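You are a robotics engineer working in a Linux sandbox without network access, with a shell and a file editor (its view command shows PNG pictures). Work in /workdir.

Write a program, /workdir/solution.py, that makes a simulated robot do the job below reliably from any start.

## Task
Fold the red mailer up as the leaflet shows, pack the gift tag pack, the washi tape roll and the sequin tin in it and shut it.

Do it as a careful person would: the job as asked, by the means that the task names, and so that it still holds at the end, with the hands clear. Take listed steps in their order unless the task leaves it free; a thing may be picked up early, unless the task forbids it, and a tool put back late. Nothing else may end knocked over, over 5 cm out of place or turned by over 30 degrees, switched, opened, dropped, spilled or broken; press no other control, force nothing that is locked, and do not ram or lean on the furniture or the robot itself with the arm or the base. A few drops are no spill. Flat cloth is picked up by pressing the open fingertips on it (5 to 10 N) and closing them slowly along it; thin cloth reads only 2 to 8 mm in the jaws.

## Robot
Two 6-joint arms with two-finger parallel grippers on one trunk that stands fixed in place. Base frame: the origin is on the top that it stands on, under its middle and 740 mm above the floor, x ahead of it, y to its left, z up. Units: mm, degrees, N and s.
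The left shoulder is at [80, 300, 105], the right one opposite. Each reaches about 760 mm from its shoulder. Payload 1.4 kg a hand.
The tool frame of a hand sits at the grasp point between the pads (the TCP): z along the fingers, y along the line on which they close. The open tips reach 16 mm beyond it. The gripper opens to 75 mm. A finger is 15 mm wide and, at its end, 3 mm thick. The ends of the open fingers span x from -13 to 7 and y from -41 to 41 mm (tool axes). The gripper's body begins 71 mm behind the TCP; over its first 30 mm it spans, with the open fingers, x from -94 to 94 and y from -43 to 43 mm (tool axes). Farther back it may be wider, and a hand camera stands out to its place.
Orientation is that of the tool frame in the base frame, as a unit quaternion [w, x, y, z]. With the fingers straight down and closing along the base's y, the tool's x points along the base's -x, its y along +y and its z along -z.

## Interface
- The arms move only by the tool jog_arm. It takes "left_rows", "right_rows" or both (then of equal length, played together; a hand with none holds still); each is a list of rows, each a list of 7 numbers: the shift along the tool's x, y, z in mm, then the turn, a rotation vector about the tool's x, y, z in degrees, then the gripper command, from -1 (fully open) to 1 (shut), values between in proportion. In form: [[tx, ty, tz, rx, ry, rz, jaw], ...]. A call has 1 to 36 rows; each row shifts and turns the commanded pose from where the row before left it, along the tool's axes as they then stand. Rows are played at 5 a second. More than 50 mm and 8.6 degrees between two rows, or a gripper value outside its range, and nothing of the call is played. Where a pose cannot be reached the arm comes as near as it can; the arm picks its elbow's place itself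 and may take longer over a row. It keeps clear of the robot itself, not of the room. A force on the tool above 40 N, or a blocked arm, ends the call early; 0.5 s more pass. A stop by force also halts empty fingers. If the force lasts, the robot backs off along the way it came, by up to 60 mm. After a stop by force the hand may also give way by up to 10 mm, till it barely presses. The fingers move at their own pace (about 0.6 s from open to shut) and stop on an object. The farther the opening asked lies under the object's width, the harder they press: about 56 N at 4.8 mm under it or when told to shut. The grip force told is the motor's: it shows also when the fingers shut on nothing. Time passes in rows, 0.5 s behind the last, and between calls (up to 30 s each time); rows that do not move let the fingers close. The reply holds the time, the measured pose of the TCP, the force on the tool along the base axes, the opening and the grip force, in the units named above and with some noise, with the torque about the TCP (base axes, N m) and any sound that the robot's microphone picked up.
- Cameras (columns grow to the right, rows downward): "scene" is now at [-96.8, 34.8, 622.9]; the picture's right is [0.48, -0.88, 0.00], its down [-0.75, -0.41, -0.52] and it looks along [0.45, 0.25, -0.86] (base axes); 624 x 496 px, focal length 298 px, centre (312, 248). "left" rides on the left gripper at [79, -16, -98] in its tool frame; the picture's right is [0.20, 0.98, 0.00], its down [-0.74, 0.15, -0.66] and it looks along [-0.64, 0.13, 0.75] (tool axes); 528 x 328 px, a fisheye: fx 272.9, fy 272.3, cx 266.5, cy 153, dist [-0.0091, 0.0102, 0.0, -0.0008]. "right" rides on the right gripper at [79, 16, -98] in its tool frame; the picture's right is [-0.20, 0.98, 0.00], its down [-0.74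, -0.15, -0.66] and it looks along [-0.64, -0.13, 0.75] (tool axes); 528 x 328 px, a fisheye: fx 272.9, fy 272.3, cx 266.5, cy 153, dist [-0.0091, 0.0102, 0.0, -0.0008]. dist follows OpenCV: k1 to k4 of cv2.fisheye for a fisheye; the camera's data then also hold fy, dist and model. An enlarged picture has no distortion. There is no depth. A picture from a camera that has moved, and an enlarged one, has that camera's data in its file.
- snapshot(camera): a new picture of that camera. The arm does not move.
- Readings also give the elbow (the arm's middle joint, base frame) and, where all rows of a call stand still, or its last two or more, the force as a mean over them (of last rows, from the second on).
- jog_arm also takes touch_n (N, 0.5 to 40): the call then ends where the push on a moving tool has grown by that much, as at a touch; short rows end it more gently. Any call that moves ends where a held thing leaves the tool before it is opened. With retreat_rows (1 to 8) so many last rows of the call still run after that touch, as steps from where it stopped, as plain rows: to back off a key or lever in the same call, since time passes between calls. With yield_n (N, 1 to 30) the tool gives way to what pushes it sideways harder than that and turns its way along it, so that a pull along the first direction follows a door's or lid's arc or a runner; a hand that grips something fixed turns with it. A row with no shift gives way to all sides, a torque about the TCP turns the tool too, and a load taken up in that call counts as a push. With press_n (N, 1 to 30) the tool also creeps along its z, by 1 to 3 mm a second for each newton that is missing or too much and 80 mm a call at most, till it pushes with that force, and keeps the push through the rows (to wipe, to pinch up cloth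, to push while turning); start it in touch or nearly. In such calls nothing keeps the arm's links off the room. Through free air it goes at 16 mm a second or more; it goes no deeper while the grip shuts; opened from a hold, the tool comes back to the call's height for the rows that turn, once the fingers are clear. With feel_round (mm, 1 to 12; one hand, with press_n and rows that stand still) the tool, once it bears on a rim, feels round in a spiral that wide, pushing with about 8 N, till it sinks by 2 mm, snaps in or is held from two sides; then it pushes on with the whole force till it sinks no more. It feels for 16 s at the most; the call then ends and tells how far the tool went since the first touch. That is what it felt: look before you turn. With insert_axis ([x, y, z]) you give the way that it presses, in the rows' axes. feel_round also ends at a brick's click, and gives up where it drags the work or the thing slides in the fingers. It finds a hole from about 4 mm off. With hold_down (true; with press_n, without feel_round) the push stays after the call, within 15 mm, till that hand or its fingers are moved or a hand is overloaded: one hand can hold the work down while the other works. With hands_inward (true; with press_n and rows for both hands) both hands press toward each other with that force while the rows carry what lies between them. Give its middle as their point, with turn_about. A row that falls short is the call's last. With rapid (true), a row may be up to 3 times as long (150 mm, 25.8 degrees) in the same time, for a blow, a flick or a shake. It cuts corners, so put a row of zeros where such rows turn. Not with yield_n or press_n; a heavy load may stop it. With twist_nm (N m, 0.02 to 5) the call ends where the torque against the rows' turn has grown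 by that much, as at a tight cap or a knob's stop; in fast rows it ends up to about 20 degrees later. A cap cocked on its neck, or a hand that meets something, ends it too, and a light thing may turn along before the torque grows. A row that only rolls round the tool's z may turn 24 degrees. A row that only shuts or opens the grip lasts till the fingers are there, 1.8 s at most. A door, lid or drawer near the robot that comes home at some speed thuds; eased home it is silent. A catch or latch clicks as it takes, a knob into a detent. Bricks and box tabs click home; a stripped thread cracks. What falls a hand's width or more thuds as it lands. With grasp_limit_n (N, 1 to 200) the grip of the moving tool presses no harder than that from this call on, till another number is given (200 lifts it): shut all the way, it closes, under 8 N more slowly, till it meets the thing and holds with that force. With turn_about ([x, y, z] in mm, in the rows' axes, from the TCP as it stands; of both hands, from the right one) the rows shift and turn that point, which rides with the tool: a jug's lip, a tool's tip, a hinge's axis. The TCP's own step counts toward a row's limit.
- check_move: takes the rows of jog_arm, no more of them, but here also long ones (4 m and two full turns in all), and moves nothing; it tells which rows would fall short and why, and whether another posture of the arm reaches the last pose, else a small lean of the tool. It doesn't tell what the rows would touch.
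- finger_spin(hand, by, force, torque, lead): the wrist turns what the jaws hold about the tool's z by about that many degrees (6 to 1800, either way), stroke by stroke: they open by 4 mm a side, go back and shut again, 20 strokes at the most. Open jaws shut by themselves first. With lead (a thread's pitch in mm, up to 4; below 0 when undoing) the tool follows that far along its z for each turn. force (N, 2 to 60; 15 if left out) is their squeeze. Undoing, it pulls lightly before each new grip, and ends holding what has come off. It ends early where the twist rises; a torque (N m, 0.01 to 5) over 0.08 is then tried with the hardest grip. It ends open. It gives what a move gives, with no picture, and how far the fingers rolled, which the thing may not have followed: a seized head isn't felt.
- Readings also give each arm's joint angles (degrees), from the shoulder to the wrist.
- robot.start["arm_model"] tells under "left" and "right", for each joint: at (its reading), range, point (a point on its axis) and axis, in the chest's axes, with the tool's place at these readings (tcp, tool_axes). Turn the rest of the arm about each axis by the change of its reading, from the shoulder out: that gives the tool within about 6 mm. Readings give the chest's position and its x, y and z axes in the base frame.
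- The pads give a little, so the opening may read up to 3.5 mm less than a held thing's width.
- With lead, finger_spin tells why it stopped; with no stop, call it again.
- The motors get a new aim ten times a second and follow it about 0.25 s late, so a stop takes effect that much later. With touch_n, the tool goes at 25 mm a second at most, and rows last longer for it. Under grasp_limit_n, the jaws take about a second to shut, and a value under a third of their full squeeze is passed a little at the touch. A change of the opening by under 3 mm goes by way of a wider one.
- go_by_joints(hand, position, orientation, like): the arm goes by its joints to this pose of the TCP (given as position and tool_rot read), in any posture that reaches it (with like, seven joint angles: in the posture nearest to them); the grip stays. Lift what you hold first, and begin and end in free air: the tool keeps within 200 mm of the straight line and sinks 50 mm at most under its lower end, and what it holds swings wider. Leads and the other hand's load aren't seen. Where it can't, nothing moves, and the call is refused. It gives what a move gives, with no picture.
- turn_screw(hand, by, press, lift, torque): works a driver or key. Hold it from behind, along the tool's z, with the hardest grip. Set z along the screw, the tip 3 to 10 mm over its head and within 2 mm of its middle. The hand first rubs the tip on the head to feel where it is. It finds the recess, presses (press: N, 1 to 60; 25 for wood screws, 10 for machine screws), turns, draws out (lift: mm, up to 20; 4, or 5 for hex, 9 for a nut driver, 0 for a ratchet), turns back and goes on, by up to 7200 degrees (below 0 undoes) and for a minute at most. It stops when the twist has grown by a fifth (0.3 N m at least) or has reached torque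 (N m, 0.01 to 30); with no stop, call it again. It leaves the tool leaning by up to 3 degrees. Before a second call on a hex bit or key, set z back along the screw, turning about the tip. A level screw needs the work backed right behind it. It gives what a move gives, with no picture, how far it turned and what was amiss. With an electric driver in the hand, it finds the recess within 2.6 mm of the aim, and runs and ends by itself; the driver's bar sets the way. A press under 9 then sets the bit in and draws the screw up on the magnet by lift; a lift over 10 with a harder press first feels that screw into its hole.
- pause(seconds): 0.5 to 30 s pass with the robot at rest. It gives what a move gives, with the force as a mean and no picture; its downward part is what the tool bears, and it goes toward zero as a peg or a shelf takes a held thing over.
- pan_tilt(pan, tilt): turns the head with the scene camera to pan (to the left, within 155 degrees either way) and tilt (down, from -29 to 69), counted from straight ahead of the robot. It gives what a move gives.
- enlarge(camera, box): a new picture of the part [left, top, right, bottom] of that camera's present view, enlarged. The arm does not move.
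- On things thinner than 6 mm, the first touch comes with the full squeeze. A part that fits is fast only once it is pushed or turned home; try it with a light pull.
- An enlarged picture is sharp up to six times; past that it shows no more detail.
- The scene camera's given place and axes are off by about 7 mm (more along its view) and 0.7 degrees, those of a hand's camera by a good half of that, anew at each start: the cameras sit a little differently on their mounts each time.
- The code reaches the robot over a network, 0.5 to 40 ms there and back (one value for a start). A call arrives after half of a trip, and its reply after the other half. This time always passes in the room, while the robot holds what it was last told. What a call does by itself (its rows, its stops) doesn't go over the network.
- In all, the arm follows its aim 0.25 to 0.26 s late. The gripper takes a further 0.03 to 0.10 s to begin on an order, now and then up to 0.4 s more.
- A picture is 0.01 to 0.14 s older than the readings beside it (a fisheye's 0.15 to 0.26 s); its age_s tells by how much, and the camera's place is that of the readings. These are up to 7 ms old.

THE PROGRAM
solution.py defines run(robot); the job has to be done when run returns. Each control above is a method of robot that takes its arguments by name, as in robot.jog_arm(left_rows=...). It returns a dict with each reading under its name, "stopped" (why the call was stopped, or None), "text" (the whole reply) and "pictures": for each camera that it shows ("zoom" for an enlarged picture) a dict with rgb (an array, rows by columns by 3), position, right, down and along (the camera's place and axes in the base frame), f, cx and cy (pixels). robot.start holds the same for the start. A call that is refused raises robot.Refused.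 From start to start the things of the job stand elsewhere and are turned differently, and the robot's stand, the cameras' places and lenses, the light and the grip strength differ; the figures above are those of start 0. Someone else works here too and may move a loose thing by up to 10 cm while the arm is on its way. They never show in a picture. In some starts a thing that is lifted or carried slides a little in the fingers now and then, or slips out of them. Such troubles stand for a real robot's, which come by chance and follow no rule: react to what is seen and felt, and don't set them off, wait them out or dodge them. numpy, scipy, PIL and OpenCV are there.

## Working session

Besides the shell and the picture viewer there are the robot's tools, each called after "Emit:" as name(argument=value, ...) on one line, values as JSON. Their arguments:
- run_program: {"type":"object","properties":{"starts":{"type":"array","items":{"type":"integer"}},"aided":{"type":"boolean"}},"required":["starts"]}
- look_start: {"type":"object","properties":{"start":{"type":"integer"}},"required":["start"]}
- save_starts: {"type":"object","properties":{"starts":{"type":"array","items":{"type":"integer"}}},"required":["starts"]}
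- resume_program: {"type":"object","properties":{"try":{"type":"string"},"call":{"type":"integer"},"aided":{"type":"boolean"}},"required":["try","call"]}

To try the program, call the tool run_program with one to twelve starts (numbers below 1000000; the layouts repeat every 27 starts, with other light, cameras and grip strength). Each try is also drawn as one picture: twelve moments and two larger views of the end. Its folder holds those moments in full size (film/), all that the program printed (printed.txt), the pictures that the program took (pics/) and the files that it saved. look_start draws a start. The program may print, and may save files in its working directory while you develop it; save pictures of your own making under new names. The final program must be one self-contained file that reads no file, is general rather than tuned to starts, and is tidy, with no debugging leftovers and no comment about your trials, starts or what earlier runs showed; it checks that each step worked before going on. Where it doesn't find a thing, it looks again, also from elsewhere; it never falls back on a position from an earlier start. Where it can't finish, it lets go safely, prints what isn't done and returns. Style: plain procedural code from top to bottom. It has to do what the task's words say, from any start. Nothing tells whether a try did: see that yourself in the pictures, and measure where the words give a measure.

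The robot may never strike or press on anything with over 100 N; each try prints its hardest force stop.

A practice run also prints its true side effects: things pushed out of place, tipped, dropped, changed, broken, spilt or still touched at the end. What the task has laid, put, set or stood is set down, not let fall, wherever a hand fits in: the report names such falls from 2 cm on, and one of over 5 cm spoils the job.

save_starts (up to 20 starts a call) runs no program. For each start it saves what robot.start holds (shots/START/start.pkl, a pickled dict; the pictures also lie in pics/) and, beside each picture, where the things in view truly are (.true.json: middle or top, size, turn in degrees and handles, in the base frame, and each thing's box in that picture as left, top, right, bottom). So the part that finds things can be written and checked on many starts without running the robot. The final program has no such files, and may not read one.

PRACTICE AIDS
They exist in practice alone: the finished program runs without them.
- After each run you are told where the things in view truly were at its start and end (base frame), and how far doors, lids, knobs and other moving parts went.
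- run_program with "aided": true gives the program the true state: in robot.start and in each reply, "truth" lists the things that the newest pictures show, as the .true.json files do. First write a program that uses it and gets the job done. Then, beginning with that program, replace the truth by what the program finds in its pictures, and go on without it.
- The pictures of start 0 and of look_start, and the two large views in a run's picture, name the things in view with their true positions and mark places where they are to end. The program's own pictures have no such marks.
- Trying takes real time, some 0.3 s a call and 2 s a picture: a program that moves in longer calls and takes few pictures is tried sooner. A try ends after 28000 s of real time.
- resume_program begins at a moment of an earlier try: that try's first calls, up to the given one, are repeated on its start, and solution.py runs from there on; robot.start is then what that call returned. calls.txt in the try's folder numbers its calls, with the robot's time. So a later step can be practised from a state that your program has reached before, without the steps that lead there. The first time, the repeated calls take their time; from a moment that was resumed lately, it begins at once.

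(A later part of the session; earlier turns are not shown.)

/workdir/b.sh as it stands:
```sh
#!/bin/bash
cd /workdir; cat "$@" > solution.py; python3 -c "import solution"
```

View /workdir/my/o.png

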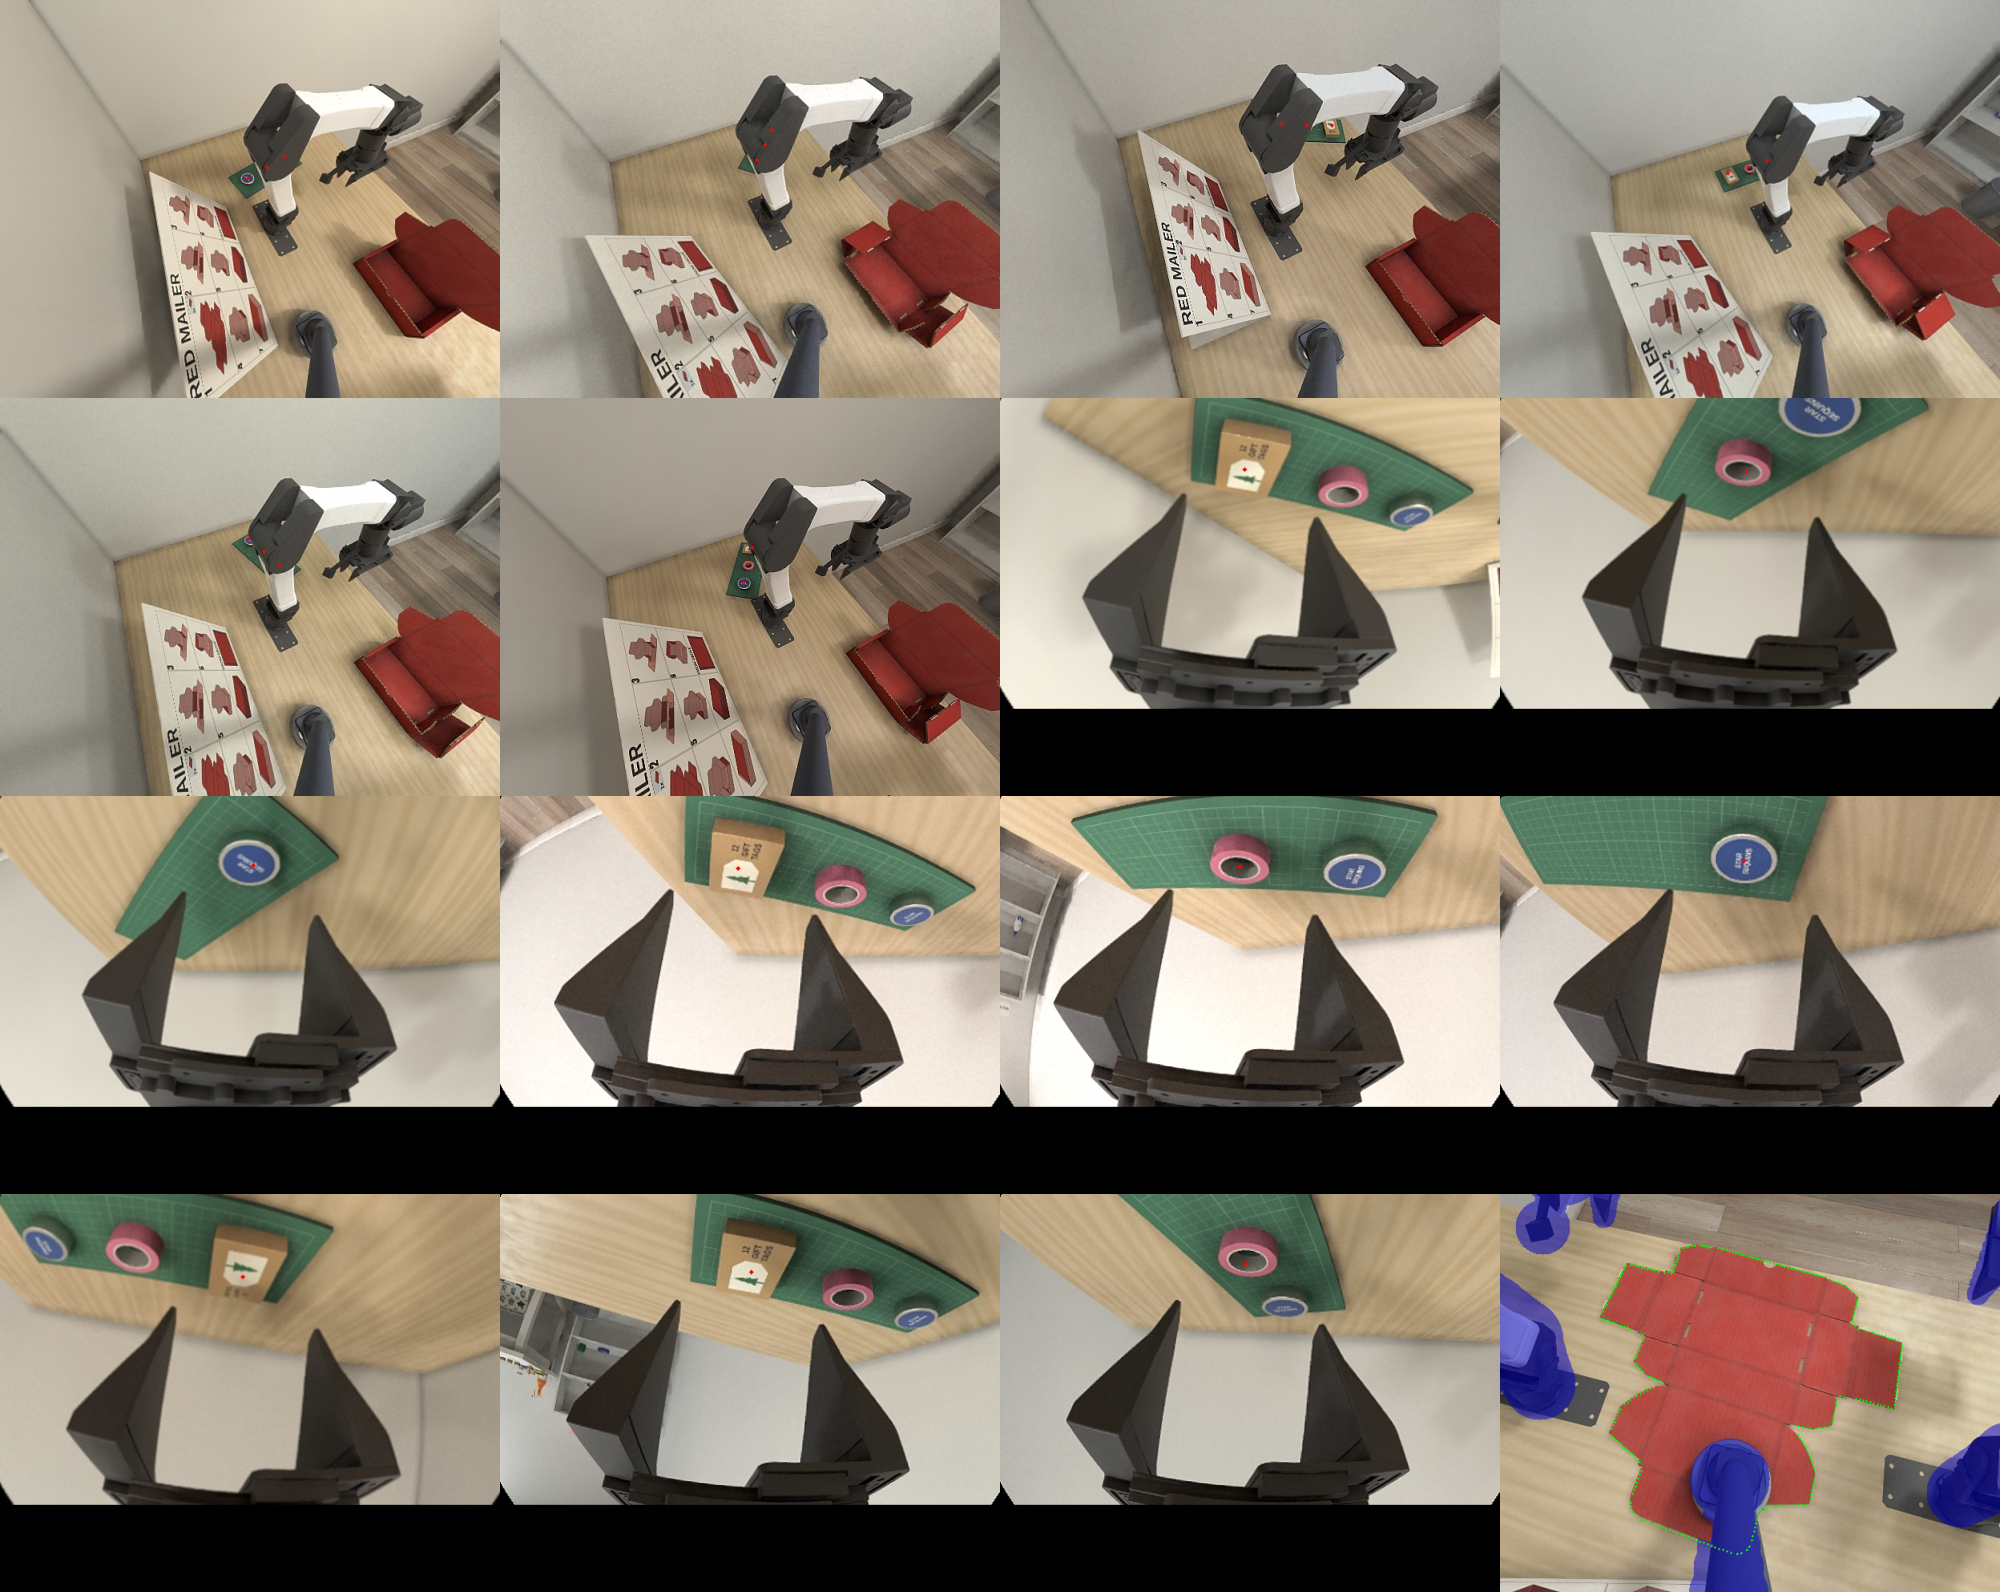

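```bash
cd /workdir; cat r.sh; wc -l my/*.py; cat my/lib.py
```

```text
#!/bin/bash
# r.sh "stages" [run call [nodry]]: build the pipeline with these stages, optionally from a saved state, and dry-run it
cd /workdir; if [ -n "$2" ]; then python3 my/state.py $2 $3 > /tmp/state.py; else echo > /tmp/state.py; fi
if [ "$1" = all ]; then echo > /tmp/stages.py; else echo "STAGES = '$1'" > /tmp/stages.py; fi
./b.sh my/lib.py my/vis.py my/dbg.py /tmp/state.py my/ops.py my/main1.py /tmp/stages.py; [ -n "$2" ] && [ -z "$4" ] && python3 my/dry.py; python3 my/undef.py
     9 my/an.py
    26 my/c1.py
    69 my/cal.py
    48 my/cal2.py
     9 my/cal3.py
    53 my/cal4.py
    35 my/cal5.py
    34 my/cm.py
    62 my/dbg.py
    71 my/dry.py
    12 my/e10.py
     8 my/e11.py
    15 my/e12.py
    10 my/e13.py
     5 my/e14.py
     6 my/e15.py
     6 my/e16.py
     4 my/e17.py
     4 my/e18.py
    15 my/e19.py
    28 my/e20.py
    26 my/e21.py
    13 my/e22.py
    16 my/e7.py
    21 my/e8.py
    15 my/e9.py
    95 my/geo.py
    24 my/kin.py
     8 my/lg.py
   330 my/lib.py
   133 my/main1.py
    16 my/mo.py
    20 my/mont.py
   574 my/ops.py
    22 my/packsearch.py
    23 my/rect.py
    12 my/state.py
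    13 my/stiff.py
    41 my/t.py
     9 my/tk.py
    38 my/tk1.py
    15 my/top.py
    14 my/tv.py
     7 my/undef.py
    20 my/v1.py
    51 my/views.py
   286 my/vis.py
  2371 total
import re

import cv2
import numpy as np
from scipy.ndimage import map_coordinates
from scipy.optimize import least_squares
from scipy.spatial.transform import Rotation as Rot
UP = np.array([0., 0., 1.])
BASE = {'left': np.array([60., 300., 0.]), 'right': np.array([60., -300., 0.])}
SIDE = {'left': 1, 'right': -1}
OTHER = {'left': 'right', 'right': 'left'}
LIMITS = np.array([[-148, 148], [-88, 118], [2, 175], [-88, 88], [-88, 88], [-118, 118]], float)
STIFF = np.array([80., 80, 60, 10, 12, 10]) * 1000
SAG = np.array([0, 0.45 / 400, 0.4 / 400, 0.35 / 100, 0.8 / 100, 0])
USUAL_ERROR = np.array([0, 0, 0, 0, 0, 0, 0, 0, 0, 0, -0.7, -0.6, 0, 0, 0, 0, 0, 0])
ERROR_SPREAD = np.array([1, 1, 1, 2, 2, 2.5, 4, 4, 2, 0.3, 0.3, 0.4, 4, 4, 4, 0.4, 0.4, 0.4])
TIP = np.array([-1., 0, 15.])
S = {}


class Setback(Exception):
    pass


def unit(v):
    v = np.asarray(v, float)
    return v / np.sqrt(v @ v)


def rotation(degrees):
    return cv2.Rodrigues(np.radians(np.asarray(degrees, float)))[0]


def turn(axis, deg):
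    return rotation(unit(axis) * deg)


def cross(a, b):
    return np.array([a[1] * b[2] - a[2] * b[1], a[2] * b[0] - a[0] * b[2], a[0] * b[1] - a[1] * b[0]])


def frame(z, x):
    z = unit(z)
    x = unit(np.asarray(x, float) - z * np.dot(x, z))
    return np.column_stack([x, cross(z, x), z])


def ik(hand, P, R):
    W = P - 166.3 * R[:, 2] - 44 * R[:, 0] - BASE[hand]
    az = np.arctan2(W[1], W[0])
    r = np.array([np.cos(az), np.sin(az), 0])
    n = cross(UP, r)
    side = np.arcsin(np.clip(R[:, 2] @ n, -1, 1))
    pitch = np.arctan2(R[:, 2] @ r, R[2, 2]) % (2 * np.pi)
    u, v = W @ r - 20 - 74 * np.sin(pitch), W[2] - 105 - 74 * np.cos(pitch)
    c = (u * u + v * v - 264 ** 2 - 252.2 ** 2) / (2 * 264 * 252.2)
    e = np.arccos(np.clip(c, -1, 1))
    sh = np.arctan2(u, v) - np.arctan2(252.2 * np.sin(e), 264 + 252.2 * np.cos(e))
    el = e + np.radians(13.76)
    x0 = r * np.cos(pitch) - UP * np.sin(pitch)
    roll = np.arctan2(cross(x0, R[:, 0]) @ R[:, 2], x0 @ R[:, 0])
    q = np.degrees([az, sh, el, pitch - sh - el, side, roll])
    slack = min((q - LIMITS[:, 0]).min(), (LIMITS[:, 1] - q).min(), np.degrees(e) - 12 if c < 1 else -12 - 100 * (c - 1))
    return q, slack


def chain(hand, q):
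    az, sh, el, wr, side, roll = np.radians(q)
    r = np.array([np.cos(az), np.sin(az), 0])
    n = cross(UP, r)
    along = lambda a: r * np.sin(a) + UP * np.cos(a)
    pitch = sh + el + wr
    shoulder = BASE[hand] + 20 * r + 105 * UP
    elbow = shoulder + 264 * along(sh)
    wrist = elbow + 252.2 * along(sh + el - np.radians(13.76))
    W = wrist + 74 * along(pitch)
    z = along(pitch) * np.cos(side) + n * np.sin(side)
    R = frame(z, turn(z, np.degrees(roll)) @ along(pitch + np.pi / 2))
    return W + 166.3 * z + 44 * R[:, 0], R, [BASE[hand], shoulder, elbow, wrist, W, W], [UP, n, n, n, -along(pitch + np.pi / 2), z]


def fk(hand, q):
    return chain(hand, q)[:2]


def torques(hand, q, point, F):
    P, R, joints, axes = chain(hand, q)
    return np.array([axis @ cross(P + R @ point - joint, F) for joint, axis in zip(joints, axes)])


def sagged(hand, q):
    return q + SAG * torques(hand, q, np.array([-35, 0, -110]), -UP)


def corrected(hand, q, error):
    P, R = fk(hand, q + error[:6])
    Q = rotation([error[9], error[10], 0])
    return BASE[hand] + error[6:9] + (1 + error[11] / 100) * Q @ (P - BASE[hand]), Q @ R


def true_pose(hand, P, R):
    return corrected(hand, sagged(hand, ik(hand, P, R)[0]), S['error'][hand])


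def motor_pose(hand, P, R):
    p, Q = P, R
    for _ in range(3):
        got, turned = true_pose(hand, p, Q) if ik(hand, p, Q)[1] > -12 else (P, R)
        p, Q = p + P - got, R @ turned.T @ Q
    return p, Q


def note(r):
    S['last'] = r
    S['clicks'] = S.get('clicks', 0) + str(r.get('heard')).count('click')
    return r


def reading(hand):
    r = S['last']
    w, x, y, z = r[hand + '_tool_rot']
    return np.array(r[hand + '_position'], float), Rot.from_quat([x, y, z, w]).as_matrix()


def measured(hand):
    return true_pose(hand, *reading(hand))


def force(hand):
    return np.array(S['last'][hand + '_ft_force'])


def sync(hand):
    S['cmd'][hand] = measured(hand)


def begin(robot):
    S.update(robot=robot, last=robot.start, cmd={}, jaw={}, error=dict(scene=np.zeros(6), left=USUAL_ERROR, right=USUAL_ERROR))
    for h in BASE:
        sync(h)
        S['jaw'][h] = 1 - 2 * min(robot.start[h + '_width'], 75) / 75
        if S['jaw'][h] > 0.9: S['jaw'][h] = 1
        if S['jaw'][h] < -0.97: S['jaw'][h] = -1


def blend(R0, R1, t):
    return R0 @ Rot.from_rotvec(t * Rot.from_matrix(R0.T @ R1).as_rotvec()).as_matrix()


def between(a, b, t):
    return a[0] + t * (b[0] - a[0]), blend(a[1], b[1], t)


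def dense(start, poses, step, ang=7.0):
    out = []
    for a, b in zip([start, *poses], poses):
        turned = np.degrees(Rot.from_matrix(a[1].T @ b[1]).magnitude())
        n = int(max(1, np.ceil(max(np.linalg.norm(b[0] - a[0]) / step, turned / ang) - 1e-6)))
        out += [between(a, b, k / n) for k in range(1, n + 1)]
    return out


def play(paths, jaws=None, firm=False, **opts):
    S['jaw'].update(jaws or {})
    for h, path in paths.items():
        sl = [ik(h, *p)[1] for p in path]
        if min(sl) < 0: say('UNREACH', h, int(np.argmin(sl)), len(sl), ik(h, *path[int(np.argmin(sl))]))
    count = min(36, max(map(len, paths.values())))
    rows = {h + '_rows': [] for h in paths}
    for h, path in paths.items():
        P0, R0 = motor_pose(h, *S['cmd'][h])
        for k in range(count):
            S['cmd'][h] = path[min(k, len(path) - 1)]
            P, R = motor_pose(h, *S['cmd'][h])
            rows[h + '_rows'].append([*map(float, R0.T @ (P - P0)), *map(float, Rot.from_matrix(R0.T @ R).as_rotvec(degrees=True)), float(S['jaw'][h])])
            P0, R0 = P, R
    r = note(S['robot'].jog_arm(**rows, **opts))
    if r['stopped']:
        paths = {h: paths.get(h, [S['cmd'][h]]) for h in BASE}
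        for h in BASE:
            sync(h)
        row = re.search(r'row (\d+).*left the tool', r['stopped'])
        if firm or not row:
            raise Setback(r['stopped'])
        return play({h: dense(S['cmd'][h], path[int(row[1]) - 1:] or path[-1:], 30) for h, path in paths.items()}, **opts)
    rest = {h: path[count:] for h, path in paths.items() if path[count:]}
    return play(rest, None, firm, **opts) if rest else r


def move(hand, poses, step=30, jaw=None, **opts):
    return play({hand: dense(S['cmd'][hand], poses, step)}, None if jaw is None else {hand: jaw}, **opts)


def shift(hand, d, step=30, **opts):
    P, R = S['cmd'][hand]
    return move(hand, [(P + np.asarray(d, float), R)], step, **opts)


def grip(hand, jaw, rows=3, **opts):
    return play({hand: [S['cmd'][hand]] * rows}, {hand: jaw}, **opts)


def joint_path(hand, P, R):
    q0, q1 = ik(hand, *S['cmd'][hand])[0], ik(hand, P, R)[0]
    n = int(max(2, np.abs(q1 - q0).max() / 5))
    lowest = min(P[2], S['cmd'][hand][0][2])
    stations = [fk(hand, q0 + (q1 - q0) * k / n) for k in range(1, n)]
    return dense(S['cmd'][hand], [(np.r_[p[:2], max(p[2], lowest)], Q) for p, Q in stations] + [(P, R)], 44, 8.0)


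def swing(hand, P, R, jaw=None):
    return play({hand: joint_path(hand, np.asarray(P, float), R)}, None if jaw is None else {hand: jaw})


def settle(hand, tol=1.0, tries=3):
    goal = S['cmd'][hand]
    for _ in range(tries):
        sync(hand)
        if np.linalg.norm(S['cmd'][hand][0] - goal[0]) < tol:
            break
        move(hand, [goal, goal])
    S['cmd'][hand] = goal


def settle_both():
    goal = dict(S['cmd'])
    for hand in BASE:
        sync(hand)
    both(goal.get, goal.get)


def pose_at(hand, p, R, F=None, tip=TIP):
    P = np.asarray(p, float) - R @ tip
    if F is None:
        return P, R
    q = ik(hand, P, R)[0]
    return fk(hand, q + np.degrees(torques(hand, q, tip, F) / STIFF))


def leaning(hand, p, tilt, roll=0):
    r = unit((np.asarray(p) - BASE[hand]) * [1, 1, 0])
    z = -UP * np.cos(np.radians(tilt)) + r * np.sin(np.radians(tilt))
    return frame(z, turn(z, roll) @ -r)


def both(*stations, step=30, jaw=None, **opts):
    paths, at = {h: [] for h in BASE}, dict(S['cmd'])
    for station in stations:
        goal = {h: station(h) for h in BASE}
        n = max(len(dense(at[h], [goal[h]], step)) for h in BASE)
        for h in BASE:
            paths[h] += [between(at[h], goal[h], k / n) for k in range(1, n + 1)]
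        at = goal
    return play(paths, None if jaw is None else dict.fromkeys(BASE, jaw), **opts)


def panel_table():
    span = lambda x, y0, y1: [(-x, y0), (x, y0), (x, y1), (-x, y1)]
    table = {'floor': (None, 0, (0, 0), span(98.3, -61.5, 61.5)),
             'front': ('floor', 61.5, (0, -1), span(95, -125.5, -61.5)),
             'back': ('floor', 61.5, (0, 1), span(95, 61.5, 126.5)),
             'lid': ('back', 126.5, (0, 1), span(87, 126.5, 245.7)),
             'tuck': ('lid', 245.7, (0, 1), [(-81, 245.7), (81, 245.7), (81, 286), (76, 298), (64, 304), (-64, 304), (-76, 298), (-81, 286)])}
    for s in (1, -1):
        side = lambda points, t=1: [(s * x, t * y) for x, y in points]
        ear = [(95, 64), (150.5, 64), (150.5, 108), (125, 122), (95, 124)]
        table.update({('front ear', s): ('front', 95, (s, 0), side(ear, -1)),
                      ('back ear', s): ('back', 95, (s, 0), side(ear)),
                      ('wing', s): ('lid', 87, (s, 0), side([(87, 127), (105, 133), (125, 152), (141, 177), (141, 219), (87, 239)])),
                      ('outer', s): ('floor', 98.3, (s, 0), side([(98.3, -61.5), (163.3, -61.5), (163.3, 61.5), (98.3, 61.5)])),
                      ('top', s): (('outer', s), 163.3, (s, 0), side([(163.3, -58), (170.1, -58), (170.1, 58), (163.3, 58)])),
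                      ('inner', s): (('top', s), 170.1, (s, 0), side([(170.1, -58), (231, -55.5), (231, 55.5), (170.1, 58)]))})
    return {k: (parent, at, np.array([*d, 0.]), np.array([(x, y, 1.5) for x, y in outline])) for k, (parent, at, d, outline) in table.items()}


PANELS = panel_table()


def twist(point, axis):
    K = np.zeros((4, 4))
    K[:3, :3] = np.cross(np.eye(3), axis)
    K[:3, 3] = cross(point, axis)
    return K


HINGES = {name: twist(d * at + 1.5 * UP, cross(d, UP) if parent else UP) for name, (parent, at, d, _) in PANELS.items()}


def fold(box):
    placed = {}
    for name, (parent, *_) in PANELS.items():
        K, angle = HINGES[name], np.radians(box.get(name, 0) if parent else box['yaw'])
        M = np.eye(4) + np.multiply.outer(np.sin(angle), K) + np.multiply.outer(1 - np.cos(angle), K @ K)
        if not parent:
            M[..., 0, 3], M[..., 1, 3] = box['x'], box['y']
        placed[name] = placed[parent] @ M if parent else M
    return {name: (M[..., :3, :3], M[..., :3, 3]) for name, M in placed.items()}


def on(box, name, x, y, z=1.5):
    R, t = fold(box)[name]
    return t + R @ np.array([x, y, z], float)


def tool(hand, p, z, y):
    z = unit(z)
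    return max((frame(z, cross(s * np.asarray(y, float), z)) for s in (1, -1)), key=lambda R: ik(hand, *pose_at(hand, p, R))[1])


def lean(d, deg):
    return -UP * np.cos(np.radians(deg)) + unit(d) * np.sin(np.radians(deg))


def tip_of(hand, tip=TIP):
    P, R = measured(hand)
    return P + R @ tip


def press(hand, p, R, newtons, aside=0):
    move(hand, [pose_at(hand, p + 12 * UP, R)], step=20)
    settle(hand, tries=1)
    move(hand, [pose_at(hand, p, R), pose_at(hand, p, R, -4 * UP)], step=8)
    p = tip_of(hand)
    move(hand, [pose_at(hand, p, R, -newtons * UP), pose_at(hand, p, R, aside - newtons * UP)], step=12)
    S['held', hand] = p, R


def unpress(hand, rise=40):
    p, R = tip_of(hand), S.pop(('held', hand))[1]
    move(hand, [pose_at(hand, p, R), pose_at(hand, p + rise * UP, R)], step=15)
```

```bash
cd /workdir; cat my/vis.py
```

```text
MOUNT = {'left': (np.array([78.55, -16.3, -97.7]), rotation([-34.38, -27.93, 74.68])),
         'right': (np.array([78.55, 16.3, -97.7]), rotation([-29.52, -36.23, 96.78]))}
VIEWPOINTS = [(230, -40, 80, -50, 0, -90), (190, 10, 90, -80, 50, -120), (200, 160, 110, -90, 60, -120), (220, 150, 100, -110, 60, -110),
              (230, 210, 130, -80, 30, 30), (220, 80, 90, -20, 40, 120), (190, 40, 70, -60, 0, 110)]


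def outline_table():
    polygons = [outline[:, :2].astype('f4') for *_, outline in PANELS.values()]
    rows, fences = [], np.zeros((len(polygons), 8, 3))
    for i, V in enumerate(polygons):
        for j, (a, b) in enumerate(zip(V, np.roll(V, -1, 0))):
            length = np.linalg.norm(b - a)
            n = np.array([(b - a)[1], (a - b)[0]]) / length
            n *= np.sign(n @ (a - V.mean(0)))
            fences[i, j] = *n, -n @ a
            for t in np.arange(4, length - 3, 5):
                p = a + (b - a) * t / length
                cut = all(cv2.pointPolygonTest(W, tuple(map(float, p + n)), False) < 0 for W in polygons)
                rows.append([i, *p, 1.5, *n, 0, cut])
    rows = np.array(rows)
    return rows[:, 0].astype(int), rows[:, 1:4], rows[:, 4:7], rows[:, 7] > 0, fences


OWNER, RIM, OUTWARD, CUT, FENCES = outline_table()


def mounted(hand, P, R, error):
    return P + R @ (MOUNT[hand][0] + error[12:15]), R @ rotation(error[15:]) @ MOUNT[hand][1]


def shifted(picture, error):
    R = np.column_stack([picture[k] for k in ('right', 'down', 'along')])
    return picture['position'] + R @ error[:3], R @ rotation(error[3:])


def project(view, points, pose=None):
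    t, R = pose or view['pose']
    d = (np.atleast_2d(points) - t) @ R
    if 'dist' in view:
        r = np.hypot(d[:, 0], d[:, 1]) + 1e-9
        angle = np.arctan2(r, d[:, 2])
        scale = angle * np.polyval([*view['dist'][::-1], 1], angle ** 2) / r
    else:
        scale = 1 / np.maximum(d[:, 2], 30)
    return d[:, :2] * scale[:, None] * [view['f'], view.get('fy', view['f'])] + [view['cx'], view['cy']]


def arm_cover(view, hands):
    limbs = [([0, 0, 0], [0, 0, 10], 52), ([0, 0, 0], [-110, 0, 330], 24)]
    for hand in hands:
        P, R = measured(hand)
        (base, shoulder, elbow, wrist, W, _), joint_axes = chain(hand, ik(hand, P, R)[0])[2:]
        half, upper = S['last'][hand + '_width'] / 2, unit(elbow - shoulder)
        limbs += [(base, shoulder, 52), (shoulder, elbow, 55), (elbow, elbow + 70 * upper, 66), (elbow + 45 * upper, wrist, 54),
                  (wrist, W, 58), (W, W + 80 * R[:, 2], 48), (W, W + 70 * joint_axes[4], 45)]
        parts = [([-65, 0, -82], [-20, 0, -82], 55), ([-20, 0, -118], MOUNT[hand][0], 14), (MOUNT[hand][0], MOUNT[hand][0], 32)]
        parts += [([x, s * (half + 14), -62], [0, s * half, 10], 16) for s in (1, -1) for x in (-85, -60, -35, -5)]
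        limbs += [(P + R @ a, P + R @ b, radius) for a, b, radius in parts]
    cover = np.zeros(view['rgb'].shape[:2], 'u1')
    for a, b, radius in limbs:
        points = np.linspace(a, b, 10)
        for (u, v), depth in zip(np.clip(project(view, points), -9999, 9999), np.linalg.norm(points - view['pose'][0], axis=1)):
            cv2.circle(cover, (int(u), int(v)), int(1.1 * radius * view['f'] / depth), 1, -1)
    return cover > 0


def prepare(picture, camera):
    view = dict(picture)
    rgb = view['rgb'].astype('f4')
    view['redness'] = (rgb[..., 0] - np.maximum(rgb[..., 1], rgb[..., 2])) / (rgb[..., 0] + rgb[..., 1] + 10)
    if camera in BASE:
        view['q'] = sagged(camera, ik(camera, *reading(camera))[0])
        view['pose'] = mounted(camera, *measured(camera), S['error'][camera])
        hidden = (cv2.blur(rgb[..., 0], (3, 3)) < 85) | arm_cover(view, [OTHER[camera]])
    else:
        view['pose'] = shifted(picture, S['error']['scene'])
        hidden = arm_cover(view, BASE)
    red = cv2.blur(view['redness'], (3, 3)) > 0.27
    view['hidden'] = hidden & ~red
    view['vote'] = np.where(red, 1, np.where(hidden, 0, -1)).astype('f4')
    return view


def snap(camera):
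    return prepare(S['robot'].snapshot(camera=camera)['pictures'][camera], camera)


def head(pan, tilt):
    note(S['robot'].pan_tilt(pan=float(pan), tilt=float(tilt)))
    S['scene'] = snap('scene')
    return S['scene']


def close_up(points, margin):
    H, W = S['scene']['rgb'].shape[:2]
    uv = project(S['scene'], points)
    half = min(max(np.ptp(uv[:, 0]) / 2 + margin, (np.ptp(uv[:, 1]) / 2 + margin) * W / H), W / 2 - 1) * np.array([1, H / W])
    middle = np.clip((uv.min(0) + uv.max(0)) / 2, half, [W, H] - half)
    reply = S['robot'].enlarge(camera='scene', box=[int(v) for v in (*(middle - half), *(middle + half))])
    return prepare(reply['pictures']['zoom'], 'scene')


def frames(box):
    return [np.array(part) for part in zip(*fold(box).values())]


def rim_points(box, local=RIM, owner=OWNER):
    R, t = frames(box)
    return np.einsum('nij,nj->ni', R[owner], local) + t[owner]


def first_hit(box, eye, points):
    R, t = frames(box)
    origin = np.einsum('pj,pji->pi', eye - t, R)
    rays = (points - eye) @ R
    k = (1.5 - origin[:, None, 2]) / (rays[..., 2] + 1e-9)
    hit = origin[:, None, :] + k[..., None] * rays
    hit[..., 2] = 1
    return np.where((hit @ FENCES.transpose(0, 2, 1) <= 0).all(2) & (k > 0), k, np.inf)


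def visible_rim(view, box):
    R, t = frames(box)
    eye = view['pose'][0]
    sight = eye - rim_points(box)
    distance = np.linalg.norm(sight, axis=1)
    sight = np.einsum('nj,nji->ni', sight / distance[:, None], R[OWNER])
    local = RIM + 1.5 * np.sign(sight[:, 2:]) * UP
    P, beyond, ahead = (rim_points(box, local + d) for d in (0, OUTWARD, np.cross(UP, OUTWARD)))
    uv = project(view, P)
    along = project(view, ahead) - uv
    normal = along[:, ::-1] * [1, -1] / (np.linalg.norm(along, axis=1)[:, None] + 1e-9)
    normal *= np.sign(((project(view, beyond) - uv) * normal).sum(1))[:, None]
    aside = normal @ view['pose'][1][:, :2].T
    hits = first_hit(box, eye, P)
    hits[OWNER, np.arange(len(P))] = np.inf
    in_front = (hits.min(0) - 1) * distance > -1
    clear = np.isinf(first_hit(box, eye, P + 3 * aside).min(0)) & np.isinf(first_hit(box, eye, P + 8 * aside).min(0))
    cut_shows = CUT & ((sight * OUTWARD).sum(1) > 0.45) & (box.get('back', 0) > 45)
    framed = (uv > 4).all(1) & (uv < np.array(view['rgb'].shape[1::-1]) - 5).all(1)
    keep = in_front & framed & (clear | cut_shows) & (abs(sight[:, 2]) > 0.08)
    return local[keep], OWNER[keep], uv[keep], normal[keep]


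def edge_profile(view, uv, normal, reach):
    steps = np.arange(-reach - 2, reach + 2.1, 0.5)
    along = normal[:, ::-1] * [1, -1]
    sample = lambda image, q: map_coordinates(image, [q[..., 1], q[..., 0]], order=1, cval=np.nan, output='f4')
    q = uv[:, None] + steps[:, None] * normal[:, None]
    redness = sum(sample(view['redness'], q + d * along[:, None]) for d in (-2, 0, 2)) / 3
    hidden = sample(view['hidden'].astype('f4'), q + 1.5 * normal[:, None])[:, 4:-4] != 0
    drop = np.nan_to_num(np.minimum(redness[:, 1:-7], 0.6) - redness[:, 7:-1]) * (redness[:, :-8] > 0.28)
    return steps[4:-4], np.where(hidden, 0, np.maximum(drop, 0)), hidden


def match_edges(view, box, reach):
    local, owner, uv, normal = visible_rim(view, box)
    steps, drop, hidden = edge_profile(view, uv, normal, reach)
    best = np.argmax(np.minimum(drop, 0.3) + 0.2 * drop - 0.003 * abs(steps), 1)
    found = drop[np.arange(len(best)), best] > 0.14
    weight = drop ** 3 * (abs(steps - steps[best, None]) <= 2) + 1e-12
    offset = weight @ steps / weight.sum(1)
    return dict(local=local[found], owner=owner[found], at=(uv + offset[:, None] * normal)[found], normal=normal[found],
                offset=offset[found], expected=(~hidden[:, len(steps) // 2]).sum())


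def edge_errors(view, match, box, pose=None):
    return ((project(view, rim_points(box, match['local'], match['owner']), pose) - match['at']) * match['normal']).sum(1)


def locate_blank(view):
    cell, corner = 6, np.array([-260, -760])
    X, Y = np.meshgrid(np.arange(180) * cell + corner[0], np.arange(254) * cell + corner[1])
    uv = project(view, np.stack([X, Y, 0 * X + 3], -1).reshape(-1, 3)).reshape(*X.shape, 2).astype('f4')
    votes = cv2.remap(view['vote'], uv, None, cv2.INTER_LINEAR)
    results = []
    for yaw in range(0, 360, 4):
        shape = np.zeros((109, 109), 'u1')
        for *_, outline in PANELS.values():
            cv2.fillConvexPoly(shape, np.round(16 * ((outline @ turn(UP, yaw).T)[:, :2] / cell + 54)).astype('i4'), 1, shift=4)
        pattern = 1.5 * shape - 0.5 * cv2.dilate(shape, np.ones((7, 7)))
        _, score, _, (i, j) = cv2.minMaxLoc(cv2.matchTemplate(votes, pattern.astype('f4'), cv2.TM_CCORR))
        results.append((score / shape.sum(), corner[0] + (i + 54) * cell, corner[1] + (j + 54) * cell, yaw))
    score, x, y, yaw = max(results)
    return score, dict(x=float(x), y=float(y), yaw=float(yaw))


def fit_edges(view, box, spread, reaches):
    keys = list(spread)
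    prior, scale = np.array([box.get(k, 0.) for k in keys]), np.array(list(spread.values()), float)
    for reach in reaches:
        match = match_edges(view, box, reach)

        def errors(values):
            e = edge_errors(view, match, {**box, **dict(zip(keys, values))})
            return np.r_[e / (1 + (6 * e / reach) ** 2) ** 0.3, 3 * (values - prior) / scale]

        box = {**box, **dict(zip(keys, least_squares(errors, [box.get(k, 0.) for k in keys], ftol=1e-3).x))}
    match = match_edges(view, box, 3)
    return box, (abs(match['offset']) < 1.5).sum() / max(20, match['expected'])


def silhouettes(view, boxes, shrink):
    H, W = view['vote'].shape
    corners = [np.einsum('nij,kj->nki', R, PANELS[name][3]) + t[:, None] for name, (R, t) in fold(boxes).items()]
    corners = [np.round(16 * (project(view, c.reshape(-1, 3)) + 0.5) / shrink - 8).astype('i4').reshape(len(c), -1, 2) for c in corners]
    for polygons in zip(*corners):
        mask = np.zeros((H // shrink, W // shrink), 'u1')
        for polygon in polygons:
            cv2.fillConvexPoly(mask, polygon, 1, shift=4)
        yield mask


def fit_region(view, prior, spread, count=60, rounds=24):
    keys, random = list(spread), np.random.default_rng(0)
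    centre, scale = np.array([prior.get(k, 0.) for k in keys]), np.array(list(spread.values()), float)
    votes = cv2.resize(view['vote'], None, fx=0.5, fy=0.5, interpolation=cv2.INTER_AREA)
    per_square_mm = (view['f'] / 2 / np.linalg.norm(view['pose'][0] - [prior['x'], prior['y'], 40])) ** 2
    mean, covariance = np.zeros(len(keys)), 1.5 * np.eye(len(keys))
    for _ in range(rounds):
        z = random.multivariate_normal(mean, covariance, count)
        masks = silhouettes(view, {**prior, **dict(zip(keys, (centre + z * scale).T))}, 2)
        score = np.array([votes[mask > 0].sum() for mask in masks]) / per_square_mm - 40 * np.log1p(z ** 2).sum(1)
        best = z[np.argsort(-score)[:count // 5]]
        mean, covariance = best.mean(0), 0.55 * covariance + 0.45 * (best - mean).T @ (best - mean) / len(best)
    return {**prior, **dict(zip(keys, centre + mean * scale))}


def misfit(view, box):
    mask = next(silhouettes(view, {**box, **{k: np.array([box[k]]) for k in ('x', 'y', 'yaw')}}, 1))
    inward, outward = (cv2.distanceTransform(m, cv2.DIST_L2, 3) for m in (mask, 1 - mask))
    mm = view['f'] / np.linalg.norm(view['pose'][0] - [box['x'], box['y'], 40])
    missing, extra = (view['vote'] < 0) & (inward > 3 * mm) & (inward < 14 * mm), (view['vote'] > 0) & (outward > 3 * mm) & (outward < 14 * mm)
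    return sum(cv2.morphologyEx(part.astype('u1'), cv2.MORPH_OPEN, np.ones((int(4 * mm),) * 2)).sum() for part in (missing, extra)) / mm ** 2


def fit_camera(view, box):
    t, R = view['pose']
    moved = lambda x: (t + x[:3], rotation(x[3:]) @ R)
    x = np.zeros(6)
    for reach in (36, 24, 14, 8, 4, 3):
        match = match_edges({**view, 'pose': moved(x)}, box, reach)
        errors = lambda x: np.r_[edge_errors(view, match, box, moved(x)), x[:3] / (8 if reach > 20 else 40), x[3:] / 6]
        x = least_squares(errors, x, loss='cauchy', f_scale=max(0.7, reach / 6), ftol=1e-3).x
    good = abs(edge_errors(view, match, box, moved(x))) < 1.2
    return {k: match[k][good] for k in ('local', 'owner', 'at', 'normal')} if good.sum() > max(30, 0.55 * match['expected']) else None


FINGER_ENDS = np.array([[5, -39, 15.5], [5, 39, 15.5]])


def finger_ends(hand, views):
    image = np.percentile([view['rgb'][..., 0] for view in views], 60, axis=0).astype('f4')
    ends = []
    for u, v in project(views[0], FINGER_ENDS, MOUNT[hand]).astype(int) - [35, 32]:
        patch = cv2.resize(image[v:v + 80, u:u + 70], None, fx=4, fy=4, interpolation=cv2.INTER_CUBIC)
        dark = patch < (np.percentile(patch, 5) + np.median(patch[:60])) / 2
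        _, labels, stats, _ = cv2.connectedComponentsWithStats(dark.astype('u1'))
        rows, columns = np.nonzero(labels == 1 + np.argmax(stats[1:, 4]))
        ends.append([u + columns[rows < rows.min() + 10].mean() / 4 - 0.4, v + rows.min() / 4 - 0.5])
    return np.array(ends)


def solve_errors(box, scene, pictures):
    scene_match = fit_camera(scene, box)
    matches = {hand: [(view, m) for view in views for m in [fit_camera(view, box)] if m] for hand, views in pictures.items()}
    if scene_match is None or min(map(len, matches.values())) < 4:
        return None
    ends = {hand: finger_ends(hand, views) for hand, views in pictures.items()}
    split = lambda x: ({**box, 'x': x[0], 'y': x[1], 'yaw': x[2]}, dict(scene=x[3:9], left=x[9:27], right=x[27:]))
    weighed = lambda e: e / np.sqrt(len(e) / 20)

    def errors(x):
        trial, error = split(x)
        parts = [2 * weighed(edge_errors(scene, scene_match, trial, shifted(scene, error['scene']))), error['scene'] / [7, 7, 12, 0.7, 0.7, 0.7]]
        for hand in BASE:
            e = error[hand]
            parts += [weighed(edge_errors(view, m, trial, mounted(hand, *corrected(hand, view['q'], e), e))) for view, m in matches[hand]]
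            parts += [(e - USUAL_ERROR) / ERROR_SPREAD, 1.5 * (project(pictures[hand][0], FINGER_ENDS, mounted(hand, np.zeros(3), np.eye(3), e)) - ends[hand]).ravel()]
        return np.concatenate(parts)

    result = least_squares(errors, np.r_[box['x'], box['y'], box['yaw'], np.zeros(6), USUAL_ERROR, USUAL_ERROR], loss='soft_l1', f_scale=2, ftol=1e-4)
    say('calibrated', [len(m) for m in matches.values()], round(result.cost))
    return split(result.x)
```

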